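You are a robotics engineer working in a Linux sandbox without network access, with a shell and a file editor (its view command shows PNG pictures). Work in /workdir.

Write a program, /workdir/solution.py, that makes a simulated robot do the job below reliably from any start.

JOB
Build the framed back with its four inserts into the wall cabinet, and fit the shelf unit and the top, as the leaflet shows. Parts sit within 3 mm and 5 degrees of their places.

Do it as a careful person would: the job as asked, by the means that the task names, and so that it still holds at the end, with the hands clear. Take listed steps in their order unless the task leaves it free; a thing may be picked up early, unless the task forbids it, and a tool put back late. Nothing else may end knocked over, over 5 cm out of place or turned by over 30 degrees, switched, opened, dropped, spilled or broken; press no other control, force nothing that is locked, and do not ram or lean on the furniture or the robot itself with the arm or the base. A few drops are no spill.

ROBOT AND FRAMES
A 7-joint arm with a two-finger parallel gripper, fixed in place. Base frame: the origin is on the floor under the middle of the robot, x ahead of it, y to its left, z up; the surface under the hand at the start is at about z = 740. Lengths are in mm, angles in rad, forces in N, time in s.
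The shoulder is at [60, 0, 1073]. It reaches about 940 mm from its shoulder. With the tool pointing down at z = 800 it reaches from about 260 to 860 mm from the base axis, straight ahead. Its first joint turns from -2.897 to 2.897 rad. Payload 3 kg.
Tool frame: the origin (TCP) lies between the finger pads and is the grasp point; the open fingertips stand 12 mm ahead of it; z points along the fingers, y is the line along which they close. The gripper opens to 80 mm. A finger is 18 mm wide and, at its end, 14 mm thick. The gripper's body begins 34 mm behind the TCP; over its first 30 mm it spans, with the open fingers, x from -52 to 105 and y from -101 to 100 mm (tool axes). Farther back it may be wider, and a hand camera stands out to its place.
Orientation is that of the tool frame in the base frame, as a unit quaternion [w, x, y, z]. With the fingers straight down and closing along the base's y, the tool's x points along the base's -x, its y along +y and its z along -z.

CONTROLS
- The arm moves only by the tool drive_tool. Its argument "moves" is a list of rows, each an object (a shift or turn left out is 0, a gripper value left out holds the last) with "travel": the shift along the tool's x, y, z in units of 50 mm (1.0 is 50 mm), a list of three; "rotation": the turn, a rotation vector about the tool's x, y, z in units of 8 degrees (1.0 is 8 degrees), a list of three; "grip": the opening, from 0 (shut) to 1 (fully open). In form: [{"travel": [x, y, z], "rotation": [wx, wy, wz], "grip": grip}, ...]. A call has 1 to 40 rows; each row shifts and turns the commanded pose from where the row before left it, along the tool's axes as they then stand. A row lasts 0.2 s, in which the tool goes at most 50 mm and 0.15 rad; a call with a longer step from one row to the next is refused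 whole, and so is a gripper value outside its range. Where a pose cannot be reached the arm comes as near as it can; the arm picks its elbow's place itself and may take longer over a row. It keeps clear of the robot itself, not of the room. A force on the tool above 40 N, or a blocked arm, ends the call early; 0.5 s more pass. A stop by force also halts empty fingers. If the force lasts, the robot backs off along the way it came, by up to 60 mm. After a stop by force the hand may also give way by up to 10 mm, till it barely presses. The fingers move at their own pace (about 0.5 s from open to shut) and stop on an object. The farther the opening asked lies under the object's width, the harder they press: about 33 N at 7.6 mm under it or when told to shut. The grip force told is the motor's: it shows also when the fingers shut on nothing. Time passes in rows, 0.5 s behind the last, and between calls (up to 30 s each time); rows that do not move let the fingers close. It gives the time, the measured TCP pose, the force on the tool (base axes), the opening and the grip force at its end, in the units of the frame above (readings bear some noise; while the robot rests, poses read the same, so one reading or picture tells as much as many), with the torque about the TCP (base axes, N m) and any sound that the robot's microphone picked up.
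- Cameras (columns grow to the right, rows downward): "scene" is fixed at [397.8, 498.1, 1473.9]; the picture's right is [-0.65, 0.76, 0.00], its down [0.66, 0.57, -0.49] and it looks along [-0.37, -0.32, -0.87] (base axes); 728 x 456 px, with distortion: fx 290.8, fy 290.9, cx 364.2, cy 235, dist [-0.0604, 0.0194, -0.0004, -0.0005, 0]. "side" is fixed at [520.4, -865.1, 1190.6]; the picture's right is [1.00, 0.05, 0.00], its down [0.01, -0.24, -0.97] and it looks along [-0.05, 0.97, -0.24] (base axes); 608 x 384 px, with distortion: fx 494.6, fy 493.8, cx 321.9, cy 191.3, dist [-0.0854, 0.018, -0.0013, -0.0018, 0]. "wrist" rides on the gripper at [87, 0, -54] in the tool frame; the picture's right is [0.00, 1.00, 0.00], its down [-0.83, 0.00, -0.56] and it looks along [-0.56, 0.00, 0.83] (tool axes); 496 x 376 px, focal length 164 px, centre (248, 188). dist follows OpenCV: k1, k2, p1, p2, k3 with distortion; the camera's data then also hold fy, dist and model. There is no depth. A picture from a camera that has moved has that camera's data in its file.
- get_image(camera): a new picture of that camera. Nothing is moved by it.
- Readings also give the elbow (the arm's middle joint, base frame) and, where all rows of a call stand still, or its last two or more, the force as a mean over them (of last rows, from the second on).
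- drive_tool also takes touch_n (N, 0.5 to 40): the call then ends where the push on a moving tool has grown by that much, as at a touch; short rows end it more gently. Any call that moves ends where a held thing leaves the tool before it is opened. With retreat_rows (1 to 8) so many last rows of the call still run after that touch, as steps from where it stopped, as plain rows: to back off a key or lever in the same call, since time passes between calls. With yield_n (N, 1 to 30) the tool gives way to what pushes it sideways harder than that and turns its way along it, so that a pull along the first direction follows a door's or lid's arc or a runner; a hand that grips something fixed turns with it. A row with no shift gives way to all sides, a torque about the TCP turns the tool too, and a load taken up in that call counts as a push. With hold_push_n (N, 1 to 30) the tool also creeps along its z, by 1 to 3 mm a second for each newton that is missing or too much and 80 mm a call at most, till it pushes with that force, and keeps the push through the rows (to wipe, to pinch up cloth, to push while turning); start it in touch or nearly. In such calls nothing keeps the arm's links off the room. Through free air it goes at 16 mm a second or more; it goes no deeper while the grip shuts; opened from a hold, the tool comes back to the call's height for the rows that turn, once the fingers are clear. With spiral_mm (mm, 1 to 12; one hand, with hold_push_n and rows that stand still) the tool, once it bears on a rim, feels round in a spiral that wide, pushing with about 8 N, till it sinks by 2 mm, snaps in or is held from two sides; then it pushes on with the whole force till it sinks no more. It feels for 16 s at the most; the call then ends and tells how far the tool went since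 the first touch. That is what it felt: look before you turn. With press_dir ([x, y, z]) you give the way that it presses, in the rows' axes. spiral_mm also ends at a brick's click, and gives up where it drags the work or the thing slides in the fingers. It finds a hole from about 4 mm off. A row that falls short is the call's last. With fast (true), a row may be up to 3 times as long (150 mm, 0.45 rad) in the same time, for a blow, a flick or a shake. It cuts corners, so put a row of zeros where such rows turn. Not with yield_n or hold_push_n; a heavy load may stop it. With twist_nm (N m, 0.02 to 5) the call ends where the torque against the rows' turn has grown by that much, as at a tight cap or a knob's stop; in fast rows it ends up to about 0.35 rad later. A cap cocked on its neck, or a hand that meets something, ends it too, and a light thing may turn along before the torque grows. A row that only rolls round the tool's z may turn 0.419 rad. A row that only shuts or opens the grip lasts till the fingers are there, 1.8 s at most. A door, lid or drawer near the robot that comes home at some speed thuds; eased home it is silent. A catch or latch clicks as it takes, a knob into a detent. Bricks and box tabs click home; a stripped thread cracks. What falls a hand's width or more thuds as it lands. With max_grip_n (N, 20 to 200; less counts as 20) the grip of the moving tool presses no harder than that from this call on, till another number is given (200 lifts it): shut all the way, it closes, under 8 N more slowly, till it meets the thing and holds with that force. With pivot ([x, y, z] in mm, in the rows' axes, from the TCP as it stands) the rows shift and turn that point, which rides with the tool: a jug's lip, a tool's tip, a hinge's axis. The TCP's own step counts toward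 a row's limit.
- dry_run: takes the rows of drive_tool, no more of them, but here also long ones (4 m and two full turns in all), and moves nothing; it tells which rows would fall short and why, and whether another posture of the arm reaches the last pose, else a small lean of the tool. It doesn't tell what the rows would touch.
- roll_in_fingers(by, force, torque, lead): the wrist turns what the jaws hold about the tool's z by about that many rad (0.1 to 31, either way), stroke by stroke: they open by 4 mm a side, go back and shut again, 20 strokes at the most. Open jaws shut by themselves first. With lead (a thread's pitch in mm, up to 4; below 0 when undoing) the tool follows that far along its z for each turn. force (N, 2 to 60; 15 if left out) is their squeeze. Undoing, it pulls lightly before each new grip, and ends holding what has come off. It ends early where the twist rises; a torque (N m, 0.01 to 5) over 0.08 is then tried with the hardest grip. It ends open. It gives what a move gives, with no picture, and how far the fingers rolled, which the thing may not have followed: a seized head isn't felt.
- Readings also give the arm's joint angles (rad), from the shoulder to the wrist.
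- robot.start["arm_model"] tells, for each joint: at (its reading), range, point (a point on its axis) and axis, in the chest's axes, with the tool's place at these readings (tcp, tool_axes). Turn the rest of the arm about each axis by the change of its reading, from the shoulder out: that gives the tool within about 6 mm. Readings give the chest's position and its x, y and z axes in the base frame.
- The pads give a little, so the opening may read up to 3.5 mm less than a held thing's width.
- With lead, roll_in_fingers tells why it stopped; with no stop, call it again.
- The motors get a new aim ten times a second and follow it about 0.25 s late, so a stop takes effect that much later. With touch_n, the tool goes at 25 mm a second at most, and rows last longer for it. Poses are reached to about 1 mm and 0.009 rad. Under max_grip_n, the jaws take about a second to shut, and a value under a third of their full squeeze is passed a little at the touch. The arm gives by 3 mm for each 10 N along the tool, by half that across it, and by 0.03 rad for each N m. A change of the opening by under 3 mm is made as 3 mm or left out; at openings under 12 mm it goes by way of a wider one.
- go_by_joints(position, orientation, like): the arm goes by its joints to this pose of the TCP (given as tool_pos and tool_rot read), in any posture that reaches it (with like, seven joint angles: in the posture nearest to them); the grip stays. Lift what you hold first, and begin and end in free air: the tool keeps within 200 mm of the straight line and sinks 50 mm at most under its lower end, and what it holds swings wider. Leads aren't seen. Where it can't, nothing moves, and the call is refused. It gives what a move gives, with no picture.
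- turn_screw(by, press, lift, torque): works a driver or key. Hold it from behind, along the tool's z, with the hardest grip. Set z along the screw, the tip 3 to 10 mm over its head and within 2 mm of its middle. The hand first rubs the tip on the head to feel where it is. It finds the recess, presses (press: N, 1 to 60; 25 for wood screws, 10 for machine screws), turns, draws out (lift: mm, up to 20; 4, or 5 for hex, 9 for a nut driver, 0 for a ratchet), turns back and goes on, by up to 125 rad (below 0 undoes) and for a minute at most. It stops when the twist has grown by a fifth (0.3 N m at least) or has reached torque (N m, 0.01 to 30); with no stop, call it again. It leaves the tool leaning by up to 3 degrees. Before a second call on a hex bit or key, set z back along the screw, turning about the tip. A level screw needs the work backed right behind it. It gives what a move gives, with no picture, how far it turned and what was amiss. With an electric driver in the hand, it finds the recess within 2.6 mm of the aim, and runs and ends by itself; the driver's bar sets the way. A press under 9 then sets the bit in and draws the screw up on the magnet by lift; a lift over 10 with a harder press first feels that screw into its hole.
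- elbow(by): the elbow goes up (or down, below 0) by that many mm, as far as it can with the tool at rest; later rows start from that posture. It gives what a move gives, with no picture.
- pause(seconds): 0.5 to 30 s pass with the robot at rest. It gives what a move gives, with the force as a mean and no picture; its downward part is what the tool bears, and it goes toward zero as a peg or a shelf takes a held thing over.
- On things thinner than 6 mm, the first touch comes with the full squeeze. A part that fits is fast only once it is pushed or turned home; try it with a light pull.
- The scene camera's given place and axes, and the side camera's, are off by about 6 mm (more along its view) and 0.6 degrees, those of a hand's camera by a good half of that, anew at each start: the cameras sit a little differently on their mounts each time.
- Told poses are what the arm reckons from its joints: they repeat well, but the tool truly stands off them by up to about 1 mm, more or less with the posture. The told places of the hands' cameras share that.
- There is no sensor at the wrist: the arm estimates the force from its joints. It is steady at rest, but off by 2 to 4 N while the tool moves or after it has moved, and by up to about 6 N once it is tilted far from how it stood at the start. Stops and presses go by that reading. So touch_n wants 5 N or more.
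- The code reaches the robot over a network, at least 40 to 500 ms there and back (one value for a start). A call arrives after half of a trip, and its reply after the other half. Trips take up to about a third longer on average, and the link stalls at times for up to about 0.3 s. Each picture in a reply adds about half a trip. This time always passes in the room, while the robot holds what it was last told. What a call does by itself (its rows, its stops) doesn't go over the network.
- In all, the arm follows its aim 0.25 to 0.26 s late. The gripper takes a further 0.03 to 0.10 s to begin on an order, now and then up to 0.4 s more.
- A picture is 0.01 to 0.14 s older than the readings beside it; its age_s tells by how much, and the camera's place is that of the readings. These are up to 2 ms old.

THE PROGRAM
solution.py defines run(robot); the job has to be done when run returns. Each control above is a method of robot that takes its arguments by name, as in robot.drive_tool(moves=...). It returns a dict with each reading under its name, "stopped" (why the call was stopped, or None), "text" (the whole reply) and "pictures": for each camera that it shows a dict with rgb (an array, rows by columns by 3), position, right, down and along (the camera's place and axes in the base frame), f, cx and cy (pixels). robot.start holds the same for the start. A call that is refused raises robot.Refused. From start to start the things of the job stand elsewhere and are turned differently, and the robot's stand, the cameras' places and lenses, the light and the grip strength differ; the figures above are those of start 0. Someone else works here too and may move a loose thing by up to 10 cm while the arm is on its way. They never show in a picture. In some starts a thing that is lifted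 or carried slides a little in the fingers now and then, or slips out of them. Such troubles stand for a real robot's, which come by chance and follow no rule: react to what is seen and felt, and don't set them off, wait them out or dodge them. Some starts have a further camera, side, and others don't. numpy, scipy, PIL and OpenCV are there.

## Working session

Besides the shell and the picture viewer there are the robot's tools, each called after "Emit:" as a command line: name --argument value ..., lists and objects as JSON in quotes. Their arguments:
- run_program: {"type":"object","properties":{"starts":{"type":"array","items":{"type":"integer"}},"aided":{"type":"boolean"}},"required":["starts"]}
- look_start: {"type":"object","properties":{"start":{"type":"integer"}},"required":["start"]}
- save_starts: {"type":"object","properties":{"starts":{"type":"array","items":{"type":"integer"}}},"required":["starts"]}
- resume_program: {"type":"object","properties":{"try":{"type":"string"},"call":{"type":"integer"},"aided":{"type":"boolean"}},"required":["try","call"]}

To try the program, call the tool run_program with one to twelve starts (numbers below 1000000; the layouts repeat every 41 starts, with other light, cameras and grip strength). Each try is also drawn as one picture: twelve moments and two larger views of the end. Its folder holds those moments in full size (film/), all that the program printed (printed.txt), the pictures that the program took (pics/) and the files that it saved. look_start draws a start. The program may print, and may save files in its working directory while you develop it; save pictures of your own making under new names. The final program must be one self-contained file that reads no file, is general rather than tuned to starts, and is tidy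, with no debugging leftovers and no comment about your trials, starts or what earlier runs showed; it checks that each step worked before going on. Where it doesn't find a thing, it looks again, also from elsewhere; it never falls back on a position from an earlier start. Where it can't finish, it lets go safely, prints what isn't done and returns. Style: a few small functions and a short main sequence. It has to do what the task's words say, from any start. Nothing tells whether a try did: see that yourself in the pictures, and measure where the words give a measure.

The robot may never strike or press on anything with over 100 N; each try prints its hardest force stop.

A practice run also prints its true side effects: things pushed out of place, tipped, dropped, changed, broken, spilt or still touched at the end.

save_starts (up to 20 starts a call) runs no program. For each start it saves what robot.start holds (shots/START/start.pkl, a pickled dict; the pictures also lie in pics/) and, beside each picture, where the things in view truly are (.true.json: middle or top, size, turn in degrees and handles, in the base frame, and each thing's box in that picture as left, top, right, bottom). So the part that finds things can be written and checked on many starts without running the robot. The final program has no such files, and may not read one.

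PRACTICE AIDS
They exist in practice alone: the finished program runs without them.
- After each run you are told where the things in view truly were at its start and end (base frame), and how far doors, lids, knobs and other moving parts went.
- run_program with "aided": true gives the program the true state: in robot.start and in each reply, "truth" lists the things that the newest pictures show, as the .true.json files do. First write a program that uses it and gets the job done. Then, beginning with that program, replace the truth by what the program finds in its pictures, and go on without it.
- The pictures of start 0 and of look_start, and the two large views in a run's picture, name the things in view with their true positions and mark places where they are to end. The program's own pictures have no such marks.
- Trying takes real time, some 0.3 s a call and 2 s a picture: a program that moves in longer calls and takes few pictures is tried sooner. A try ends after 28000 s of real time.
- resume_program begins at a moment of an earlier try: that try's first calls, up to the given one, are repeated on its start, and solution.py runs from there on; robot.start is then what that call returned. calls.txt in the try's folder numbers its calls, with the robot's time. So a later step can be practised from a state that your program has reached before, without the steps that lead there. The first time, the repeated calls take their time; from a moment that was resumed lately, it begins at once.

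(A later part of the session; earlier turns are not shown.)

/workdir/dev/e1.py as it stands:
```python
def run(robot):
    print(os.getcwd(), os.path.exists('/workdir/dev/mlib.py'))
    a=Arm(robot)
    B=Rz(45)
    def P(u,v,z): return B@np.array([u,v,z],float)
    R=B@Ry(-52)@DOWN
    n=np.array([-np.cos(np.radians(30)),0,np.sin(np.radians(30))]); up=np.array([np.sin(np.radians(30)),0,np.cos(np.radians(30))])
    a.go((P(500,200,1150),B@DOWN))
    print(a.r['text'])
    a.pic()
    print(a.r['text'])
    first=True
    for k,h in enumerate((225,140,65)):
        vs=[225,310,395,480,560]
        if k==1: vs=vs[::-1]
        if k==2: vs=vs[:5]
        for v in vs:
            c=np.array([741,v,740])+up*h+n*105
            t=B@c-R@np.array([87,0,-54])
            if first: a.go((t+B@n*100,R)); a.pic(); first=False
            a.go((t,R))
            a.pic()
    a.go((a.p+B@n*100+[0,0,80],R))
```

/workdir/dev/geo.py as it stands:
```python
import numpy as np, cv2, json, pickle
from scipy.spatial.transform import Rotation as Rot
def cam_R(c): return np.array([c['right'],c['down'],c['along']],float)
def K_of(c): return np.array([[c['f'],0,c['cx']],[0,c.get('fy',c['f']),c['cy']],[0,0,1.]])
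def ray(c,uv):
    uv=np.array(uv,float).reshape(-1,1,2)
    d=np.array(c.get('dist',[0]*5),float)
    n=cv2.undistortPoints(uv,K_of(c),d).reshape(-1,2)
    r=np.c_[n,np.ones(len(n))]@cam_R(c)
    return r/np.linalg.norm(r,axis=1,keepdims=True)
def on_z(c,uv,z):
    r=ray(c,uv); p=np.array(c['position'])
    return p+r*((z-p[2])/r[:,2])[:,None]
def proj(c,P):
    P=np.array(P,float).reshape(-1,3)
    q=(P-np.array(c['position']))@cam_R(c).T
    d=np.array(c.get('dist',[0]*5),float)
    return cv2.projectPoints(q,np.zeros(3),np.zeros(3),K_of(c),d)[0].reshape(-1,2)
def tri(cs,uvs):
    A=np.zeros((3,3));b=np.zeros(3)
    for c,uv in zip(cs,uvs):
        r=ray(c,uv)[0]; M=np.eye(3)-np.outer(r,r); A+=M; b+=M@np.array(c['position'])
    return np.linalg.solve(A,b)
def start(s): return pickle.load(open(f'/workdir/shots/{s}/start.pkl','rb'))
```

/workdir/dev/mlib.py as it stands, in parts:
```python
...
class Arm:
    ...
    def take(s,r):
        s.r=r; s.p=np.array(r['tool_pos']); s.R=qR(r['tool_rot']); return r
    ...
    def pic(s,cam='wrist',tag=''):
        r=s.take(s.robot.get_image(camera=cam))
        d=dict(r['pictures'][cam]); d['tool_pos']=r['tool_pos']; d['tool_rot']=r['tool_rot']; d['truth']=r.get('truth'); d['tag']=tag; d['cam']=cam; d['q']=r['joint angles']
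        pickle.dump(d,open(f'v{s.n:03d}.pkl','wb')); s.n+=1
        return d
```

Emit:
run_program --starts '[1]' --aided true

```text
start 1: the program crashed; ended at 3 s after 2 calls; force stops 0; side effects: none; picture: runs/005_start1/film.png
truly, at the start (base frame, mm): wall cabinet carcass middle [329.0, 315.0, 847.0], turned -38.0 degrees; long rail middle [286.0, 548.0, 755.0], turned 48.0 degrees; long rail middle [172.0, 603.0, 755.0], turned 48.0 degrees; tenoned rail middle [219.0, 574.0, 754.0], turned 45.0 degrees; long stile middle [119.0, 617.0, 828.0], turned 135.0 degrees; short muntin middle [42.0, 540.0, 785.0], turned -45.0 degrees; long stile middle [157.0, 655.0, 828.0], turned -45.0 degrees; short muntin middle [81.0, 578.0, 785.0], turned -45.0 degrees; cherry insert middle [588.0, 204.0, 777.0], turned -45.0 degrees; cherry insert middle [553.0, 168.0, 777.0], turned -45.0 degrees; cherry insert middle [518.0, 133.0, 777.0], turned -45.0 degrees; cherry insert middle [482.0, 98.0, 777.0], turned -45.0 degrees; shelf unit middle [733.0, 236.0, 788.0], turned 13.0 degrees; cabinet top board middle [554.0, 486.0, 759.0], turned 83.0 degrees
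truly, at the end (base frame, mm): wall cabinet carcass middle [329.0, 315.0, 847.0], turned -38.0 degrees; long rail middle [286.0, 548.0, 755.0], turned 48.0 degrees; long rail middle [172.0, 603.0, 755.0], turned 48.0 degrees; tenoned rail middle [219.0, 574.0, 754.0], turned 45.0 degrees; long stile middle [119.0, 617.0, 828.0], turned 135.0 degrees; short muntin middle [42.0, 540.0, 785.0], turned -45.0 degrees; long stile middle [157.0, 655.0, 828.0], turned -45.0 degrees; short muntin middle [81.0, 578.0, 785.0], turned -45.0 degrees; cherry insert middle [588.0, 204.0, 777.0], turned -45.0 degrees; cherry insert middle [553.0, 168.0, 777.0], turned -45.0 degrees; cherry insert middle [518.0, 133.0, 777.0], turned -45.0 degrees; cherry insert middle [482.0, 98.0, 777.0], turned -45.0 degrees; shelf unit middle [733.0, 236.0, 788.0], turned 13.0 degrees; cabinet top board middle [554.0, 486.0, 759.0], turned 83.0 degrees
/workdir/runs/005_start1 True
go [ 212.13  494.97 1150.  ] err [-0.33  0.83 -0.2 ] [-0.06 -0.15  0.03] F [1.4, -0.6, -0.4] q [0.698, -0.157, 0.543, 2.018, 0.08, 1.26, 0.424] t 2.8 None []
clock: 2.8
tool_pos: [211.8, 495.8, 1149.8]
tool_rot: [0.001, -0.383, 0.924, -0.001]
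wrist_force: [1.4, -0.6, -0.4]
torque: [0.24, 0.14, -0.02]
gripper_width: 79.9
grip_force: 0.0
joint angles: [0.698, -0.157, 0.543, 2.018, 0.08, 1.26, 0.424]
elbow: [47.9, 46.0, 1396.0]
joints allow a turn about the tool's z of: [1.571, -4.014]
chest position: [-0.0, 0.1, 1072.9]
chest axes: [[1.0, 0.0, 0.0], [0.0, 1.0, -0.0001], [0.0, 0.0001, 1.0]]
Traceback (most recent call last):
  File "solution.py", line 51, in run
    a.pic()
    ~~~~~^^
  File "solution.py", line 38, in pic
    r=s.take(s.robot.get_image(camera=cam))
  File "solution.py", line 15, in take
    s.r=r; s.p=np.array(r['tool_pos']); s.R=qR(r['tool_rot']); return r
                        ~^^^^^^^^^^^^
KeyError: 'tool_pos'
```

```bash
cd /workdir; python3 - <<'EOF'
s=open('dev/mlib.py').read()
s=s.replace("r=s.take(s.robot.get_image(camera=cam))\n        d=dict(r['pictures'][cam]);","g=s.robot.get_image(camera=cam); r=s.r; s.g=g\n        d=dict(g['pictures'][cam]);").replace("d['truth']=r.get('truth')","d['truth']=g.get('truth')")
open('dev/mlib.py','w').write(s)
s=open('dev/e1.py').read()
s=s.replace("    a.pic()\n    print(a.r['text'])","    a.pic()\n    print(a.g['text'],a.g.keys())")
open('dev/e1.py','w').write(s)
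EOF
cat dev/mlib.py dev/e1.py > solution.py; ls -R runs/005_start1 | head -40
```

```text
runs/005_start1:
calls.txt
film
film.png
pics
printed.txt
solution.py

runs/005_start1/film:
00_0s.png
01_0s.png
02_0s.png
03_0s.png
04_0s.png
05_0s.png
06_3s.png
07_3s.png
08_3s.png
09_3s.png
10_3s.png
11_3s.png

runs/005_start1/pics:
000_scene.json
000_scene.png
000_side.json
000_side.png
000_wrist.json
000_wrist.png
002_wrist.json
002_wrist.png
```

Emit:
run_program --starts '[1]' --aided true

```text
start 1: the program ran to its end; ended at 29 s after 35 calls; force stops 0; side effects: none; picture: runs/006_start1/film.png
truly, at the start (base frame, mm): wall cabinet carcass middle [329.0, 315.0, 847.0], turned -38.0 degrees; long rail middle [286.0, 548.0, 755.0], turned 48.0 degrees; long rail middle [172.0, 603.0, 755.0], turned 48.0 degrees; tenoned rail middle [219.0, 574.0, 754.0], turned 45.0 degrees; long stile middle [119.0, 617.0, 828.0], turned 135.0 degrees; short muntin middle [42.0, 540.0, 785.0], turned -45.0 degrees; long stile middle [157.0, 655.0, 828.0], turned -45.0 degrees; short muntin middle [81.0, 578.0, 785.0], turned -45.0 degrees; cherry insert middle [588.0, 204.0, 777.0], turned -45.0 degrees; cherry insert middle [553.0, 168.0, 777.0], turned -45.0 degrees; cherry insert middle [518.0, 133.0, 777.0], turned -45.0 degrees; cherry insert middle [482.0, 98.0, 777.0], turned -45.0 degrees; shelf unit middle [733.0, 236.0, 788.0], turned 13.0 degrees; cabinet top board middle [554.0, 486.0, 759.0], turned 83.0 degrees
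truly, at the end (base frame, mm): wall cabinet carcass middle [329.0, 315.0, 847.0], turned -38.0 degrees; long rail middle [286.0, 548.0, 755.0], turned 48.0 degrees; long rail middle [172.0, 603.0, 755.0], turned 48.0 degrees; tenoned rail middle [219.0, 574.0, 754.0], turned 45.0 degrees; long stile middle [98.0, 618.0, 829.0], turned 133.0 degrees; short muntin middle [42.0, 540.0, 785.0], turned -45.0 degrees; long stile middle [148.0, 682.0, 829.0], turned -42.0 degrees; short muntin middle [81.0, 578.0, 785.0], turned -45.0 degrees; cherry insert middle [588.0, 204.0, 777.0], turned -45.0 degrees; cherry insert middle [553.0, 168.0, 777.0], turned -45.0 degrees; cherry insert middle [518.0, 133.0, 777.0], turned -45.0 degrees; cherry insert middle [482.0, 98.0, 777.0], turned -45.0 degrees; shelf unit middle [733.0, 236.0, 788.0], turned 13.0 degrees; cabinet top board middle [554.0, 486.0, 759.0], turned 83.0 degrees; cabinet leaflet middle [342.0, 891.0, 873.0], turned -46.0 degrees
e []
go [ 387.98  826.38 1022.67] err [ 0.82 -0.18 -0.47] [ 0.22 -0.21  0.08] F [1.2, -0.8, 0.0] q [1.042, 0.942, 0.272, 1.051, -1.148, 0.513, 1.175] t 7.8 None []
go [ 327.87  886.49 1022.67] err [-0.77 -1.59  0.53] [-0.1   0.05  0.24] F [1.6, -0.9, 0.7] q [1.379, 1.3, -0.222, 0.424, -0.417, 0.688, 0.84] t 10.8 None []
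go [ 267.77  946.59 1022.67] err [ 59.43 -61.59   0.23] [-0.1   0.05  0.24] F [1.7, 0.0, 1.1] q [1.384, 1.283, -0.232, 0.459, -0.415, 0.674, 0.846] t 11.8 None []
go [ 211.2  1003.16 1022.67] err [ 115.5  -118.06   -0.07] [-0.06 -0.05  0.22] F [1.6, 0.1, 1.4] q [1.386, 1.283, -0.237, 0.459, -0.41, 0.672, 0.846] t 12.9 None []
go [181.15 973.11 949.05] err [140.85 -86.91  71.95] [-0.1   0.05  0.24] F [-0.3, -0.3, 1.2] q [1.419, 1.283, -0.332, 0.478, -0.311, 0.66, 0.834] t 14.1 None []
go [237.72 916.54 949.05] err [ 69.78 -26.34  59.25] [-0.1   0.05  0.24] F [0.7, 0.5, 1.0] q [1.459, 1.312, -0.424, 0.469, -0.225, 0.654, 0.845] t 15.2 None []
go [297.82 856.44 949.05] err [-0.42 -0.54  0.35] [ 0.26 -0.03 -0.13] F [0.1, -1.7, 2.0] q [1.63, 1.096, -0.539, 1.08, -0.339, 0.319, 1.051] t 16.7 None []
go [357.93 796.33 949.05] err [-0.33  0.07  0.35] [ 0.11  0.19 -0.04] F [-0.1, -0.6, 0.4] q [1.611, 0.951, -0.571, 1.382, -0.384, 0.12, 1.026] t 18.1 None []
go [418.03 736.23 949.05] err [ 0.77  0.17 -0.25] [-0.32 -0.1  -0.05] F [1.0, 0.4, 1.4] q [1.546, 0.862, -0.59, 1.569, -0.424, -0.03, 0.974] t 19.6 None []
go [391.51 709.71 884.1 ] err [ 0.39 -0.11  0.8 ] [0.17 0.33 0.03] F [0.7, 0.2, 1.1] q [1.705, 0.974, -0.745, 1.705, -0.363, -0.195, 1.084] t 20.7 None []
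go [331.41 769.81 884.1 ] err [-0.51  0.19 -1.3 ] [-0.22 -0.34 -0.05] F [-0.1, -0.9, 1.8] q [1.782, 1.054, -0.738, 1.531, -0.298, -0.028, 1.115] t 22.1 None []
go [271.3  829.92 884.1 ] err [ 7.8  -2.42  0.2 ] [ 0.19  0.   -0.31] F [-0.2, 0.0, 1.5] q [1.782, 1.15, -0.696, 1.276, -0.251, 0.159, 1.133] t 23.8 stopped in row 3: the arm was blocked (forearm on something outside); the commanded pose is now the measured one []
go [211.2  890.02 884.1 ] err [ 0.2  -0.32  0.7 ] [-0.2   0.   -0.38] F [0.4, -2.2, -0.1] q [1.707, 1.363, -0.635, 0.754, -0.199, 0.483, 1.124] t 25.3 None []
go [154.63 946.59 884.1 ] err [ 48.57 -48.39  -0.2 ] [-0.04 -0.26 -0.2 ] F [-0.1, -0.1, 0.8] q [1.621, 1.501, -0.614, 0.447, -0.185, 0.627, 1.101] t 26.5 None []
go [ 141.96  836.96 1013.9 ] err [-0.26  0.04  0.6 ] [0.17 0.05 0.22] F [0.4, -0.2, 1.6] q [2.073, 0.934, -0.801, 1.361, -0.192, 0.403, 1.098] t 28.6 None []
```

```bash
cd /workdir/dev; head -30 ../runs/006_start1/printed.txt | tail -18 | cut -c1-250; cat > leaf.py <<'EOF'
from geo import *
import glob
from PIL import Image
from scipy.optimize import minimize
fs=sorted(glob.glob('../runs/006_start1/v*.pkl'))
V=[pickle.load(open(f,'rb')) for f in fs][2:]
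B=Rot.from_euler('z',45,degrees=True).as_matrix()
def plane(x):
    a=np.radians(30+x[1]); Bq=Rot.from_euler('z',45+x[2],degrees=True).as_matrix()
    up=Bq@np.array([np.sin(a),0,np.cos(a)]); n=Bq@np.array([-np.cos(a),0,np.sin(a)]); right=Bq@np.array([0,-1.,0])
    return np.array([342,891,873.])+n*x[0],right,up,n
def warp(c,x,res):
    o,right,up,n=plane(x)
    xs=np.arange(-215,215,res); ys=np.arange(155,-155,-res)
    P=o+xs[None,:,None]*right+ys[:,None,None]*up
    q=(P-c['position'])@cam_R(c).T
    u=(c['cx']+c['f']*q[...,0]/q[...,2]).astype('f4'); v=(c['cy']+c['f']*q[...,1]/q[...,2]).astype('f4')
    im=cv2.remap(c['rgb'],u-.5,v-.5,cv2.INTER_CUBIC)
    w=(q[...,2]>10)&(u>2)&(u<493)&(v>2)&(v<222)
    return im.astype('f4'),w*(100/np.maximum(q[...,2],10))**3
def cost(x):
    L=[warp(c,x,1.5) for c in V]
    G=[cv2.cvtColor(i,cv2.COLOR_RGB2GRAY) for i,w in L]; G=[g-cv2.GaussianBlur(g,(0,0),5) for g in G]; W=np.array([w>.3 for i,w in L])
    m=(np.array(G)*W).sum(0)/(W.sum(0)+1e-9)
    return (((np.array(G)-m)**2)*W).sum()/W.sum()
b=min(((cost([d,0,-1]),d) for d in range(-12,13,3)));print(b)
r=minimize(cost,[b[1],0,-1],method='Nelder-Mead',options=dict(initial_simplex=np.array([b[1],0,-1])+np.r_[np.zeros((1,3)),np.eye(3)*2],maxfev=80));print(r.x,r.fun)
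S=0;W=0
for c in V:
    i,w=warp(c,r.x,.25); w=w**6; S=S+i*w[...,None]; W=W+w
o=np.clip(S/(W[...,None]+1e-20),0,255).astype('u1')
Image.fromarray(o).save('../tmp/leaf.png')
EOF
python3 leaf.py
```

```text
chest position: [-0.0, 0.1, 1072.9]
chest axes: [[1.0, 0.0, 0.0], [0.0, 1.0, -0.0001], [0.0, 0.0001, 1.0]]
taken dict_keys(['stopped', 'text', 'taken', 'truth', 'pictures'])
go [ 386.84  705.04 1072.67] err [ 0.06 -0.64  0.23] [-0.21  0.45  0.12] F [0.1, -0.2, 0.7] q [0.897, 0.473, 0.251, 1.667, -1.248, 0.347, 1.353] t 5.1 None []
go [ 448.08  766.28 1022.67] err [ 0.32 -0.28  0.33] [ 0.14 -0.02 -0.22] F [0.5, -1.1, 0.6] q [0.908, 0.808, 0.251, 1.274, -1.19, 0.375, 1.208] t 6.5 None []
go [ 387.98  826.38 1022.67] err [ 0.82 -0.18 -0.47] [ 0.22 -0.21  0.08] F [1.2, -0.8, 0.0] q [1.042, 0.942, 0.272, 1.051, -1.148, 0.513, 1.175] t 7.8 None []
go [ 327.87  886.49 1022.67] err [-0.77 -1.59  0.53] [-0.1   0.05  0.24] F [1.6, -0.9, 0.7] q [1.379, 1.3, -0.222, 0.424, -0.417, 0.688, 0.84] t 10.8 None []
go [ 267.77  946.59 1022.67] err [ 59.43 -61.59   0.23] [-0.1   0.05  0.24] F [1.7, 0.0, 1.1] q [1.384, 1.283, -0.232, 0.459, -0.415, 0.674, 0.846] t 11.8 None []
go [ 211.2  1003.16 1022.67] err [ 115.5  -118.06   -0.07] [-0.06 -0.05  0.22] F [1.6, 0.1, 1.4] q [1.386, 1.283, -0.237, 0.459, -0.41, 0.672, 0.846] t 12.9 None []
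go [181.15 973.11 949.05] err [140.85 -86.91  71.95] [-0.1   0.05  0.24] F [-0.3, -0.3, 1.2] q [1.419, 1.283, -0.332, 0.478, -0.311, 0.66, 0.834] t 14.1 None []
go [237.72 916.54 949.05] err [ 69.78 -26.34  59.25] [-0.1   0.05  0.24] F [0.7, 0.5, 1.0] q [1.459, 1.312, -0.424, 0.469, -0.225, 0.654, 0.845] t 15.2 None []
go [297.82 856.44 949.05] err [-0.42 -0.54  0.35] [ 0.26 -0.03 -0.13] F [0.1, -1.7, 2.0] q [1.63, 1.096, -0.539, 1.08, -0.339, 0.319, 1.051] t 16.7 None []
go [357.93 796.33 949.05] err [-0.33  0.07  0.35] [ 0.11  0.19 -0.04] F [-0.1, -0.6, 0.4] q [1.611, 0.951, -0.571, 1.382, -0.384, 0.12, 1.026] t 18.1 None []
go [418.03 736.23 949.05] err [ 0.77  0.17 -0.25] [-0.32 -0.1  -0.05] F [1.0, 0.4, 1.4] q [1.546, 0.862, -0.59, 1.569, -0.424, -0.03, 0.974] t 19.6 None []
go [391.51 709.71 884.1 ] err [ 0.39 -0.11  0.8 ] [0.17 0.33 0.03] F [0.7, 0.2, 1.1] q [1.705, 0.974, -0.745, 1.705, -0.363, -0.195, 1.084] t 20.7 None []
go [331.41 769.81 884.1 ] err [-0.51  0.19 -1.3 ] [-0.22 -0.34 -0.05] F [-0.1, -0.9, 1.8] q [1.782, 1.054, -0.738, 1.531, -0.298, -0.028, 1.115] t 22.1 None []
go [271.3  829.92 884.1 ] err [ 7.8  -2.42  0.2 ] [ 0.19  0.   -0.31] F [-0.2, 0.0, 1.5] q [1.782, 1.15, -0.696, 1.276, -0.251, 0.159, 1.133] t 23.8 stopped in row 3: the arm was blocked (forearm on something outside); the commanded pose is now the m
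go [211.2  890.02 884.1 ] err [ 0.2  -0.32  0.7 ] [-0.2   0.   -0.38] F [0.4, -2.2, -0.1] q [1.707, 1.363, -0.635, 0.754, -0.199, 0.483, 1.124] t 25.3 None []
(np.float64(329.3738810450733), -12)
[-13.56580529   2.4132273   -1.61468309] 320.7550923413462
```

View /workdir/tmp/leaf.png

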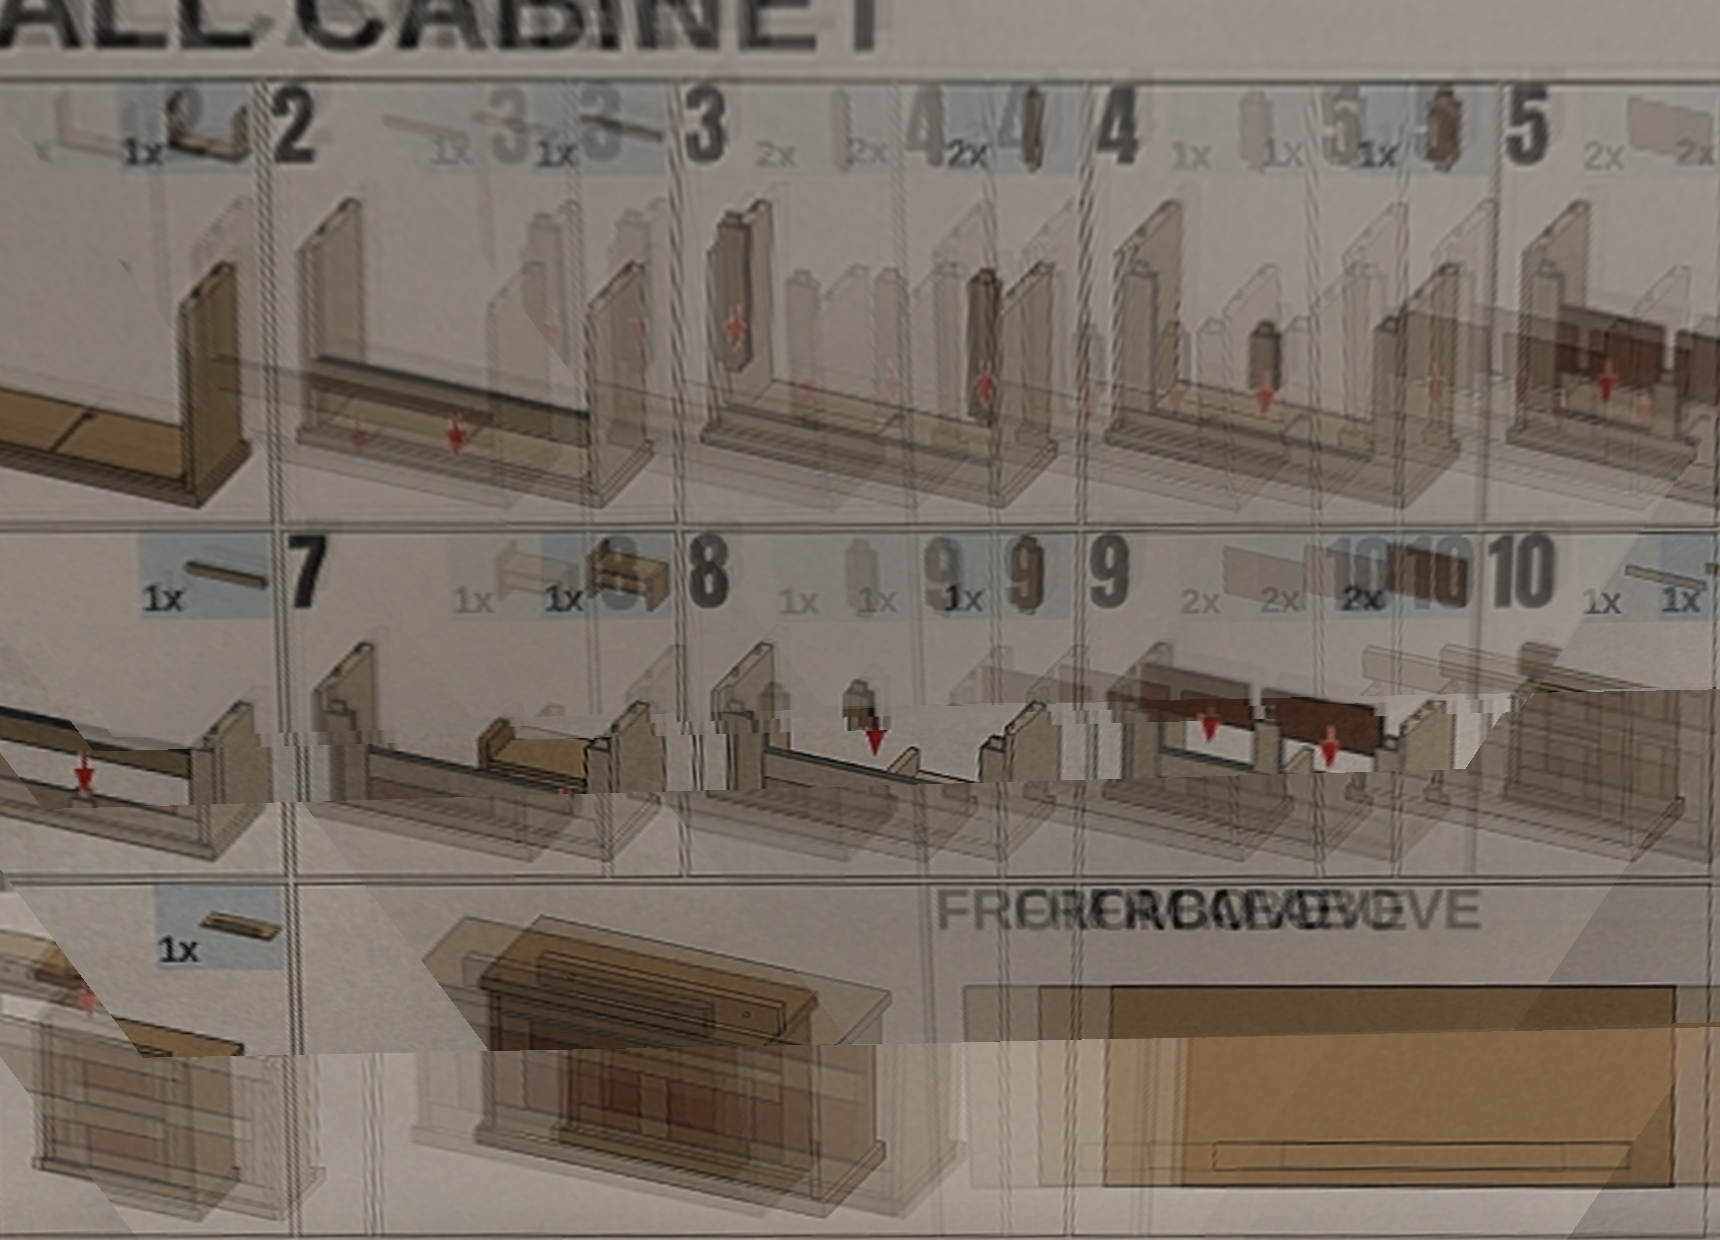

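```bash
cd /workdir/dev; sed -i 's/range(-12,13,3)/range(0,45,3)/; s/w=w\*\*6;/w=(w.astype("f8")*cv2.GaussianBlur((w>0).astype("f4"),(0,0),20)*np.exp(-((np.arange(w.shape[1])*.25-215-(c["position"]-plane(r.x)[0])@plane(r.x)[1])\/200)**2))**12;/' leaf.py; python3 leaf.py
```

```text
(np.float64(211.63805021793905), 18)
[18.44450825  0.10845805 -1.42668666] 152.56809323517803
```

View /workdir/tmp/leaf.png

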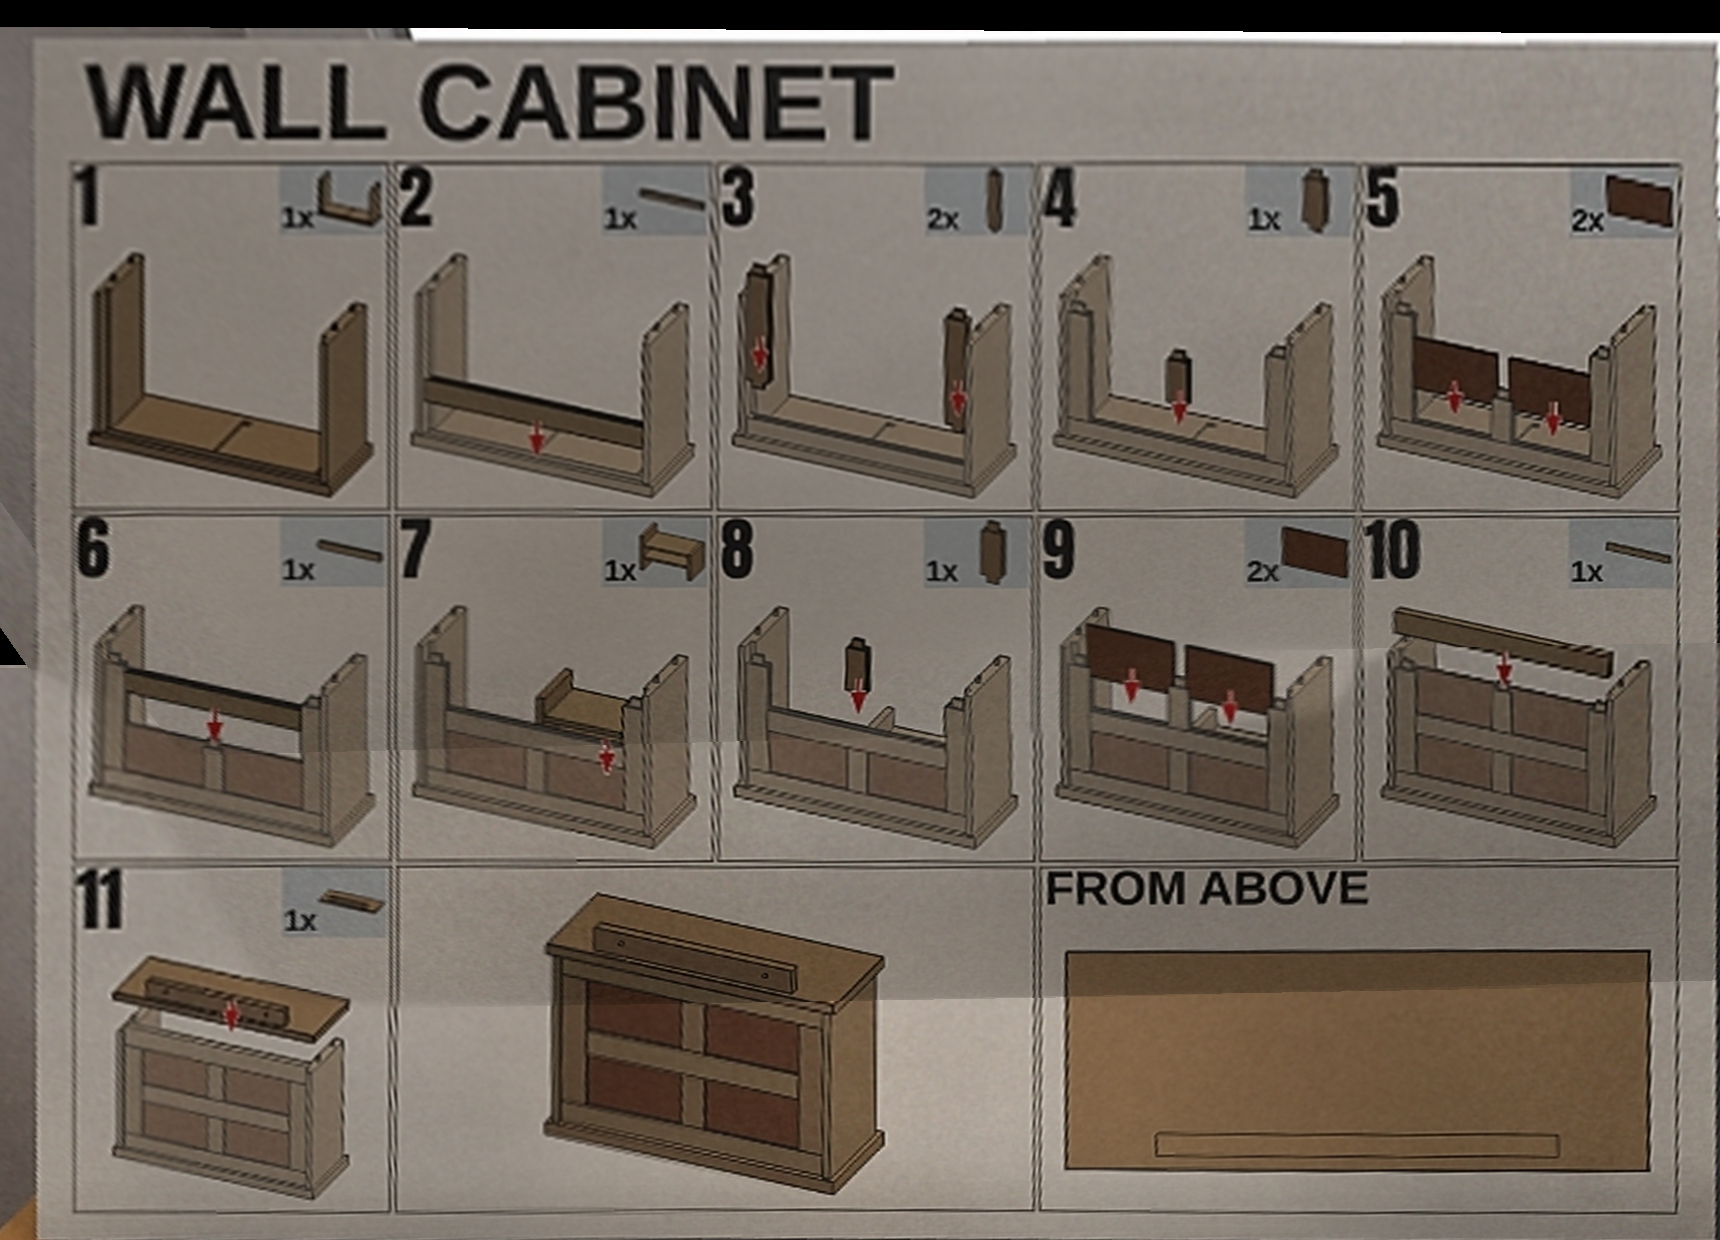

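```bash
cd /workdir/dev; cat > kin.py <<'EOF'
import numpy as np
from scipy.spatial.transform import Rotation as Rot
def T_(R=np.eye(3),p=(0,0,0)):
    T=np.eye(4);T[:3,:3]=R;T[:3,3]=p;return T
DH=[(0,333,0),(0,0,-90),(0,316,90),(82.5,0,90),(-82.5,384,-90),(0,0,90),(88,0,90)]
def franka(q):
    q=[q[0],q[1],q[2],-q[3],q[4],q[5]+QOFF6,q[6]+np.pi/4]
    T=T_(p=(60,0,740)); L=[]
    for (a,d,al),t in zip(DH,q):
        ca,sa,c,s=np.cos(np.radians(al)),np.sin(np.radians(al)),np.cos(t),np.sin(t)
        T=T@np.array([[c,-s,0,a],[s*ca,c*ca,-sa,-d*sa],[s*sa,c*sa,ca,d*ca],[0,0,0,1]]); L.append(T)
    L.append(T@T_(Rot.from_rotvec([0,0,np.pi*.75]).as_matrix(),(0,0,207)))
    return L
QOFF6=1.0175
EOF
python3 -c "
from kin import *; import kin
from geo import *
np.set_printoptions(suppress=True,precision=4)
for s in (0,1,2,22):
    d=start(s); m=d['arm_model']
    L=franka(m['at']); print(L[-1][:3,3], np.array(m['tcp'])+[0,0,1073], d['tool_pos']); print(L[-1][:3,:3].T.ravel(), np.ravel(m['tool_axes'])); print(L[3][:3,3],d['elbow'],L[5][:3,3],m['point'][5])
    c=d['pictures']['wrist']; R=np.array(m['tool_axes']).T
    print('cam',R.T@(c['position']-np.array(d['tool_pos'])), (cam_R(c)@R).ravel())
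"
```

```text
[ 346.0318  340.1821 1077.1298] [ 346.   340.1 1077.1] [346.1, 340.2, 1077.2]
[-1.     -0.0005 -0.0003 -0.0005  1.      0.0001  0.0003  0.0001 -1.    ] [-1.     -0.0004  0.     -0.0004  1.     -0.0002  0.     -0.0002 -1.    ]
[  47.5291  -14.5827 1399.0277] [48.0, -14.9, 1399.0] [ 289.307   272.8151 1284.1008] [289.3, 272.8, 211.1]
cam [ 85.8995   1.3238 -52.7003] [ 0.0006  1.      0.0017 -0.8262  0.0014 -0.5633 -0.5633 -0.0012  0.8262]
[ 454.2745  153.4319 1170.3399] [ 389.4  129.5 1124.3] [389.2, 129.4, 1124.4]
[-0.9401  0.0243 -0.34   -0.0204  0.9917  0.1273  0.3403  0.1266 -0.9318] [-1.      0.0019  0.0001  0.0019  1.      0.0007 -0.0001  0.0007 -1.    ]
[ -58.5192  -38.3299 1374.9044] [-59.0, -38.0, 1374.8] [ 306.929    98.8043 1331.2688] [306.9, 98.8, 258.3]
cam [ 85.0049  -0.3248 -52.3916] [ 0.0004  1.      0.0008 -0.8274  0.0008 -0.5616 -0.5616 -0.0005  0.8274]
[ 465.0194  -74.7041 1030.8101] [ 503.9  -80.4 1043.4] [503.7, -80.6, 1043.3]
[-0.9835 -0.002   0.1806  0.0028  0.9996  0.0266 -0.1806  0.0267 -0.9832] [-1.      0.0002 -0.0001  0.0002  1.      0.      0.0001  0.     -1.    ]
[  57.8152  -11.1936 1399.3927] [58.0, -11.0, 1398.9] [ 416.8131  -67.6154 1250.3982] [416.8, -67.6, 177.4]
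cam [ 86.5945  -1.0173 -52.8087] [ 0.0001  1.      0.     -0.8267  0.0001 -0.5626 -0.5626  0.0001  0.8267]
[ 348.0421 -280.2933 1012.8482] [ 383.1 -297.9 1025.5] [383.0, -297.7, 1025.5]
[-0.9867 -0.0067  0.1622  0.0067  0.9966  0.0817 -0.1622  0.0817 -0.9834] [-1.      0.     -0.0007  0.      1.     -0.0003  0.0007 -0.0003 -1.    ]
[  -4.5913  -70.0543 1385.3822] [-4.8, -70.0, 1385.1] [ 304.3246 -258.2705 1232.3858] [304.3, -258.3, 159.4]
cam [ 84.8631  -0.4158 -52.7593] [ 0.0003  1.      0.0014 -0.8273  0.0009 -0.5618 -0.5618 -0.0011  0.8273]
```

```bash
cd /workdir/dev; cat > kin.py <<'EOF'
import numpy as np
from scipy.spatial.transform import Rotation as Rot
def T_(R=np.eye(3),p=(0,0,0)):
    T=np.eye(4);T[:3,:3]=R;T[:3,3]=p;return T
DH=[(0,333,0),(0,0,-90),(0,316,90),(82.5,0,90),(-82.5,384,-90),(0,0,90),(88,0,90)]
QLO=np.array([-2.862,-1.728,-2.862,.105,-2.862,-.576,-3.648]);QHI=np.array([2.862,1.728,2.862,3.037,2.862,3.124,2.077])
SG=np.array([1,1,1,-1,1,-1,1.])
TOOL=T_(Rot.from_rotvec([0,0,np.pi*.75]).as_matrix(),(0,0,207))
def franka(q):
    q=np.array(q)*SG+[0,0,0,0,0,np.pi,np.pi/4]
    T=T_(p=(60,0,740)); L=[]
    for (a,d,al),t in zip(DH,q):
        ca,sa,c,s=np.cos(np.radians(al)),np.sin(np.radians(al)),np.cos(t),np.sin(t)
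        T=T@np.array([[c,-s,0,a],[s*ca,c*ca,-sa,-d*sa],[s*sa,c*sa,ca,d*ca],[0,0,0,1]]); L.append(T)
    L.append(T@TOOL)
    return L
def ik(p,R,q0=None):
    a=np.arctan2(p[1],p[0]-60)
    if q0 is None:
        y=np.arctan2(-R[1,0],-R[0,0]); r=(a-y+.785+np.pi)%(2*np.pi)-np.pi-.785
        q0=[a,.3,0,1.9,0,.94,r]
    q=np.clip(np.array(q0,float),QLO,QHI)
    for it in range(60):
        L=franka(q); T=L[-1]
        e=np.r_[(p-T[:3,3])/300,Rot.from_matrix(R@T[:3,:3].T).as_rotvec()]
        if np.abs(e).max()<1e-4: return q
        J=np.array([np.r_[np.cross(l[:3,2],T[:3,3]-l[:3,3])/300,l[:3,2]]*s for l,s in zip(L,SG)]).T
        J[:,2]*=.05
        d=J.T@np.linalg.solve(J@J.T+1e-4*np.eye(6),e); d[2]*=.05
        q=np.clip(q+d*min(1,.4/np.abs(d).max()),QLO,QHI)
    return None
SPH={3:[(0,0,0,75),(-82,95,0,62)],4:[(0,0,-260,62),(0,0,-220,62),(0,50,-180,52),(0,75,-140,42),(0,85,-100,42),(0,85,-55,45),(0,70,0,62),(0,0,0,55)],
 5:[(0,0,0,55),(45,0,0,55),(88,35,0,48),(88,-15,0,48)],6:[(0,0,70,46),(0,0,95,46),(35,35,82,35),(52,52,85,28)]}
def spheres(q):
    L=franka(q)
    return np.array([np.r_[L[k][:3,:3]@s[:3]+L[k][:3,3],s[3]] for k in SPH for s in SPH[k]])
def boxpts(lo,hi,st=12):
    g=np.meshgrid(*[np.linspace(a,b,max(2,int(np.ceil((b-a)/st))+1)) for a,b in zip(lo,hi)],indexing='ij')
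    return np.stack(g,-1).reshape(-1,3)
HAND=np.r_[boxpts((-33,-103,-105),(33,103,-34)),boxpts((-60,-25,-110),(0,25,-40)),boxpts((30,-20,-100),(108,20,-34)),boxpts((-11,-62,-34),(11,-40,12),8),boxpts((-11,40,-34),(11,62,12),8)]
def clear(p,R,boxes,q0=None):
    q=ik(p,R,q0)
    if q is None: return -999,None
    S=np.r_[spheres(q),np.c_[HAND@R.T+p,np.zeros(len(HAND))]]
    m=(S[:,2]-S[:,3]).min()-740
    for c,Rb,h in boxes:
        d=np.abs((S[:,:3]-c)@Rb)-h
        m=min(m,(np.linalg.norm(np.maximum(d,0),axis=1)+np.minimum(d.max(1),0)-S[:,3]).min())
    return m,q
EOF
cat > show_sph.py <<'EOF'
from kin import *; from geo import *
from PIL import Image
ims=[]
for s,cam in ((3,'scene'),(2,'side'),(4,'side'),(22,'scene')):
    d=start(s); c=d['pictures'][cam]; q=d['arm_model']['at']; T=franka(q)[-1]
    print(T[:3,3]-d['tool_pos'])
    im=c['rgb'].copy()
    for x in spheres(q):
        u=proj(c,x[:3])[0]; r=c['f']*x[3]/((x[:3]-c['position'])@c['along'])
        cv2.circle(im,tuple(int(v) for v in u),int(r),(0,255,0),1)
    for u in proj(c,HAND@T[:3,:3].T+T[:3,3]):
        if 0<=u[1]<im.shape[0] and 0<=u[0]<im.shape[1]: im[int(u[1]),int(u[0])]=(255,0,0)
    ims.append(im)
o=Image.new('RGB',(1336,860));[o.paste(Image.fromarray(i),p) for i,p in zip(ims,((0,0),(728,0),(728,400),(0,400)))];o.save('../tmp/a.png')
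EOF
python3 show_sph.py
```

```text
[-0.07254382 -0.12119234  0.00970243]
[0.17753936 0.1678196  0.09934721]
[-0.02803559  0.18641859  0.00595338]
[ 0.04505901 -0.22897904 -0.05207466]
```

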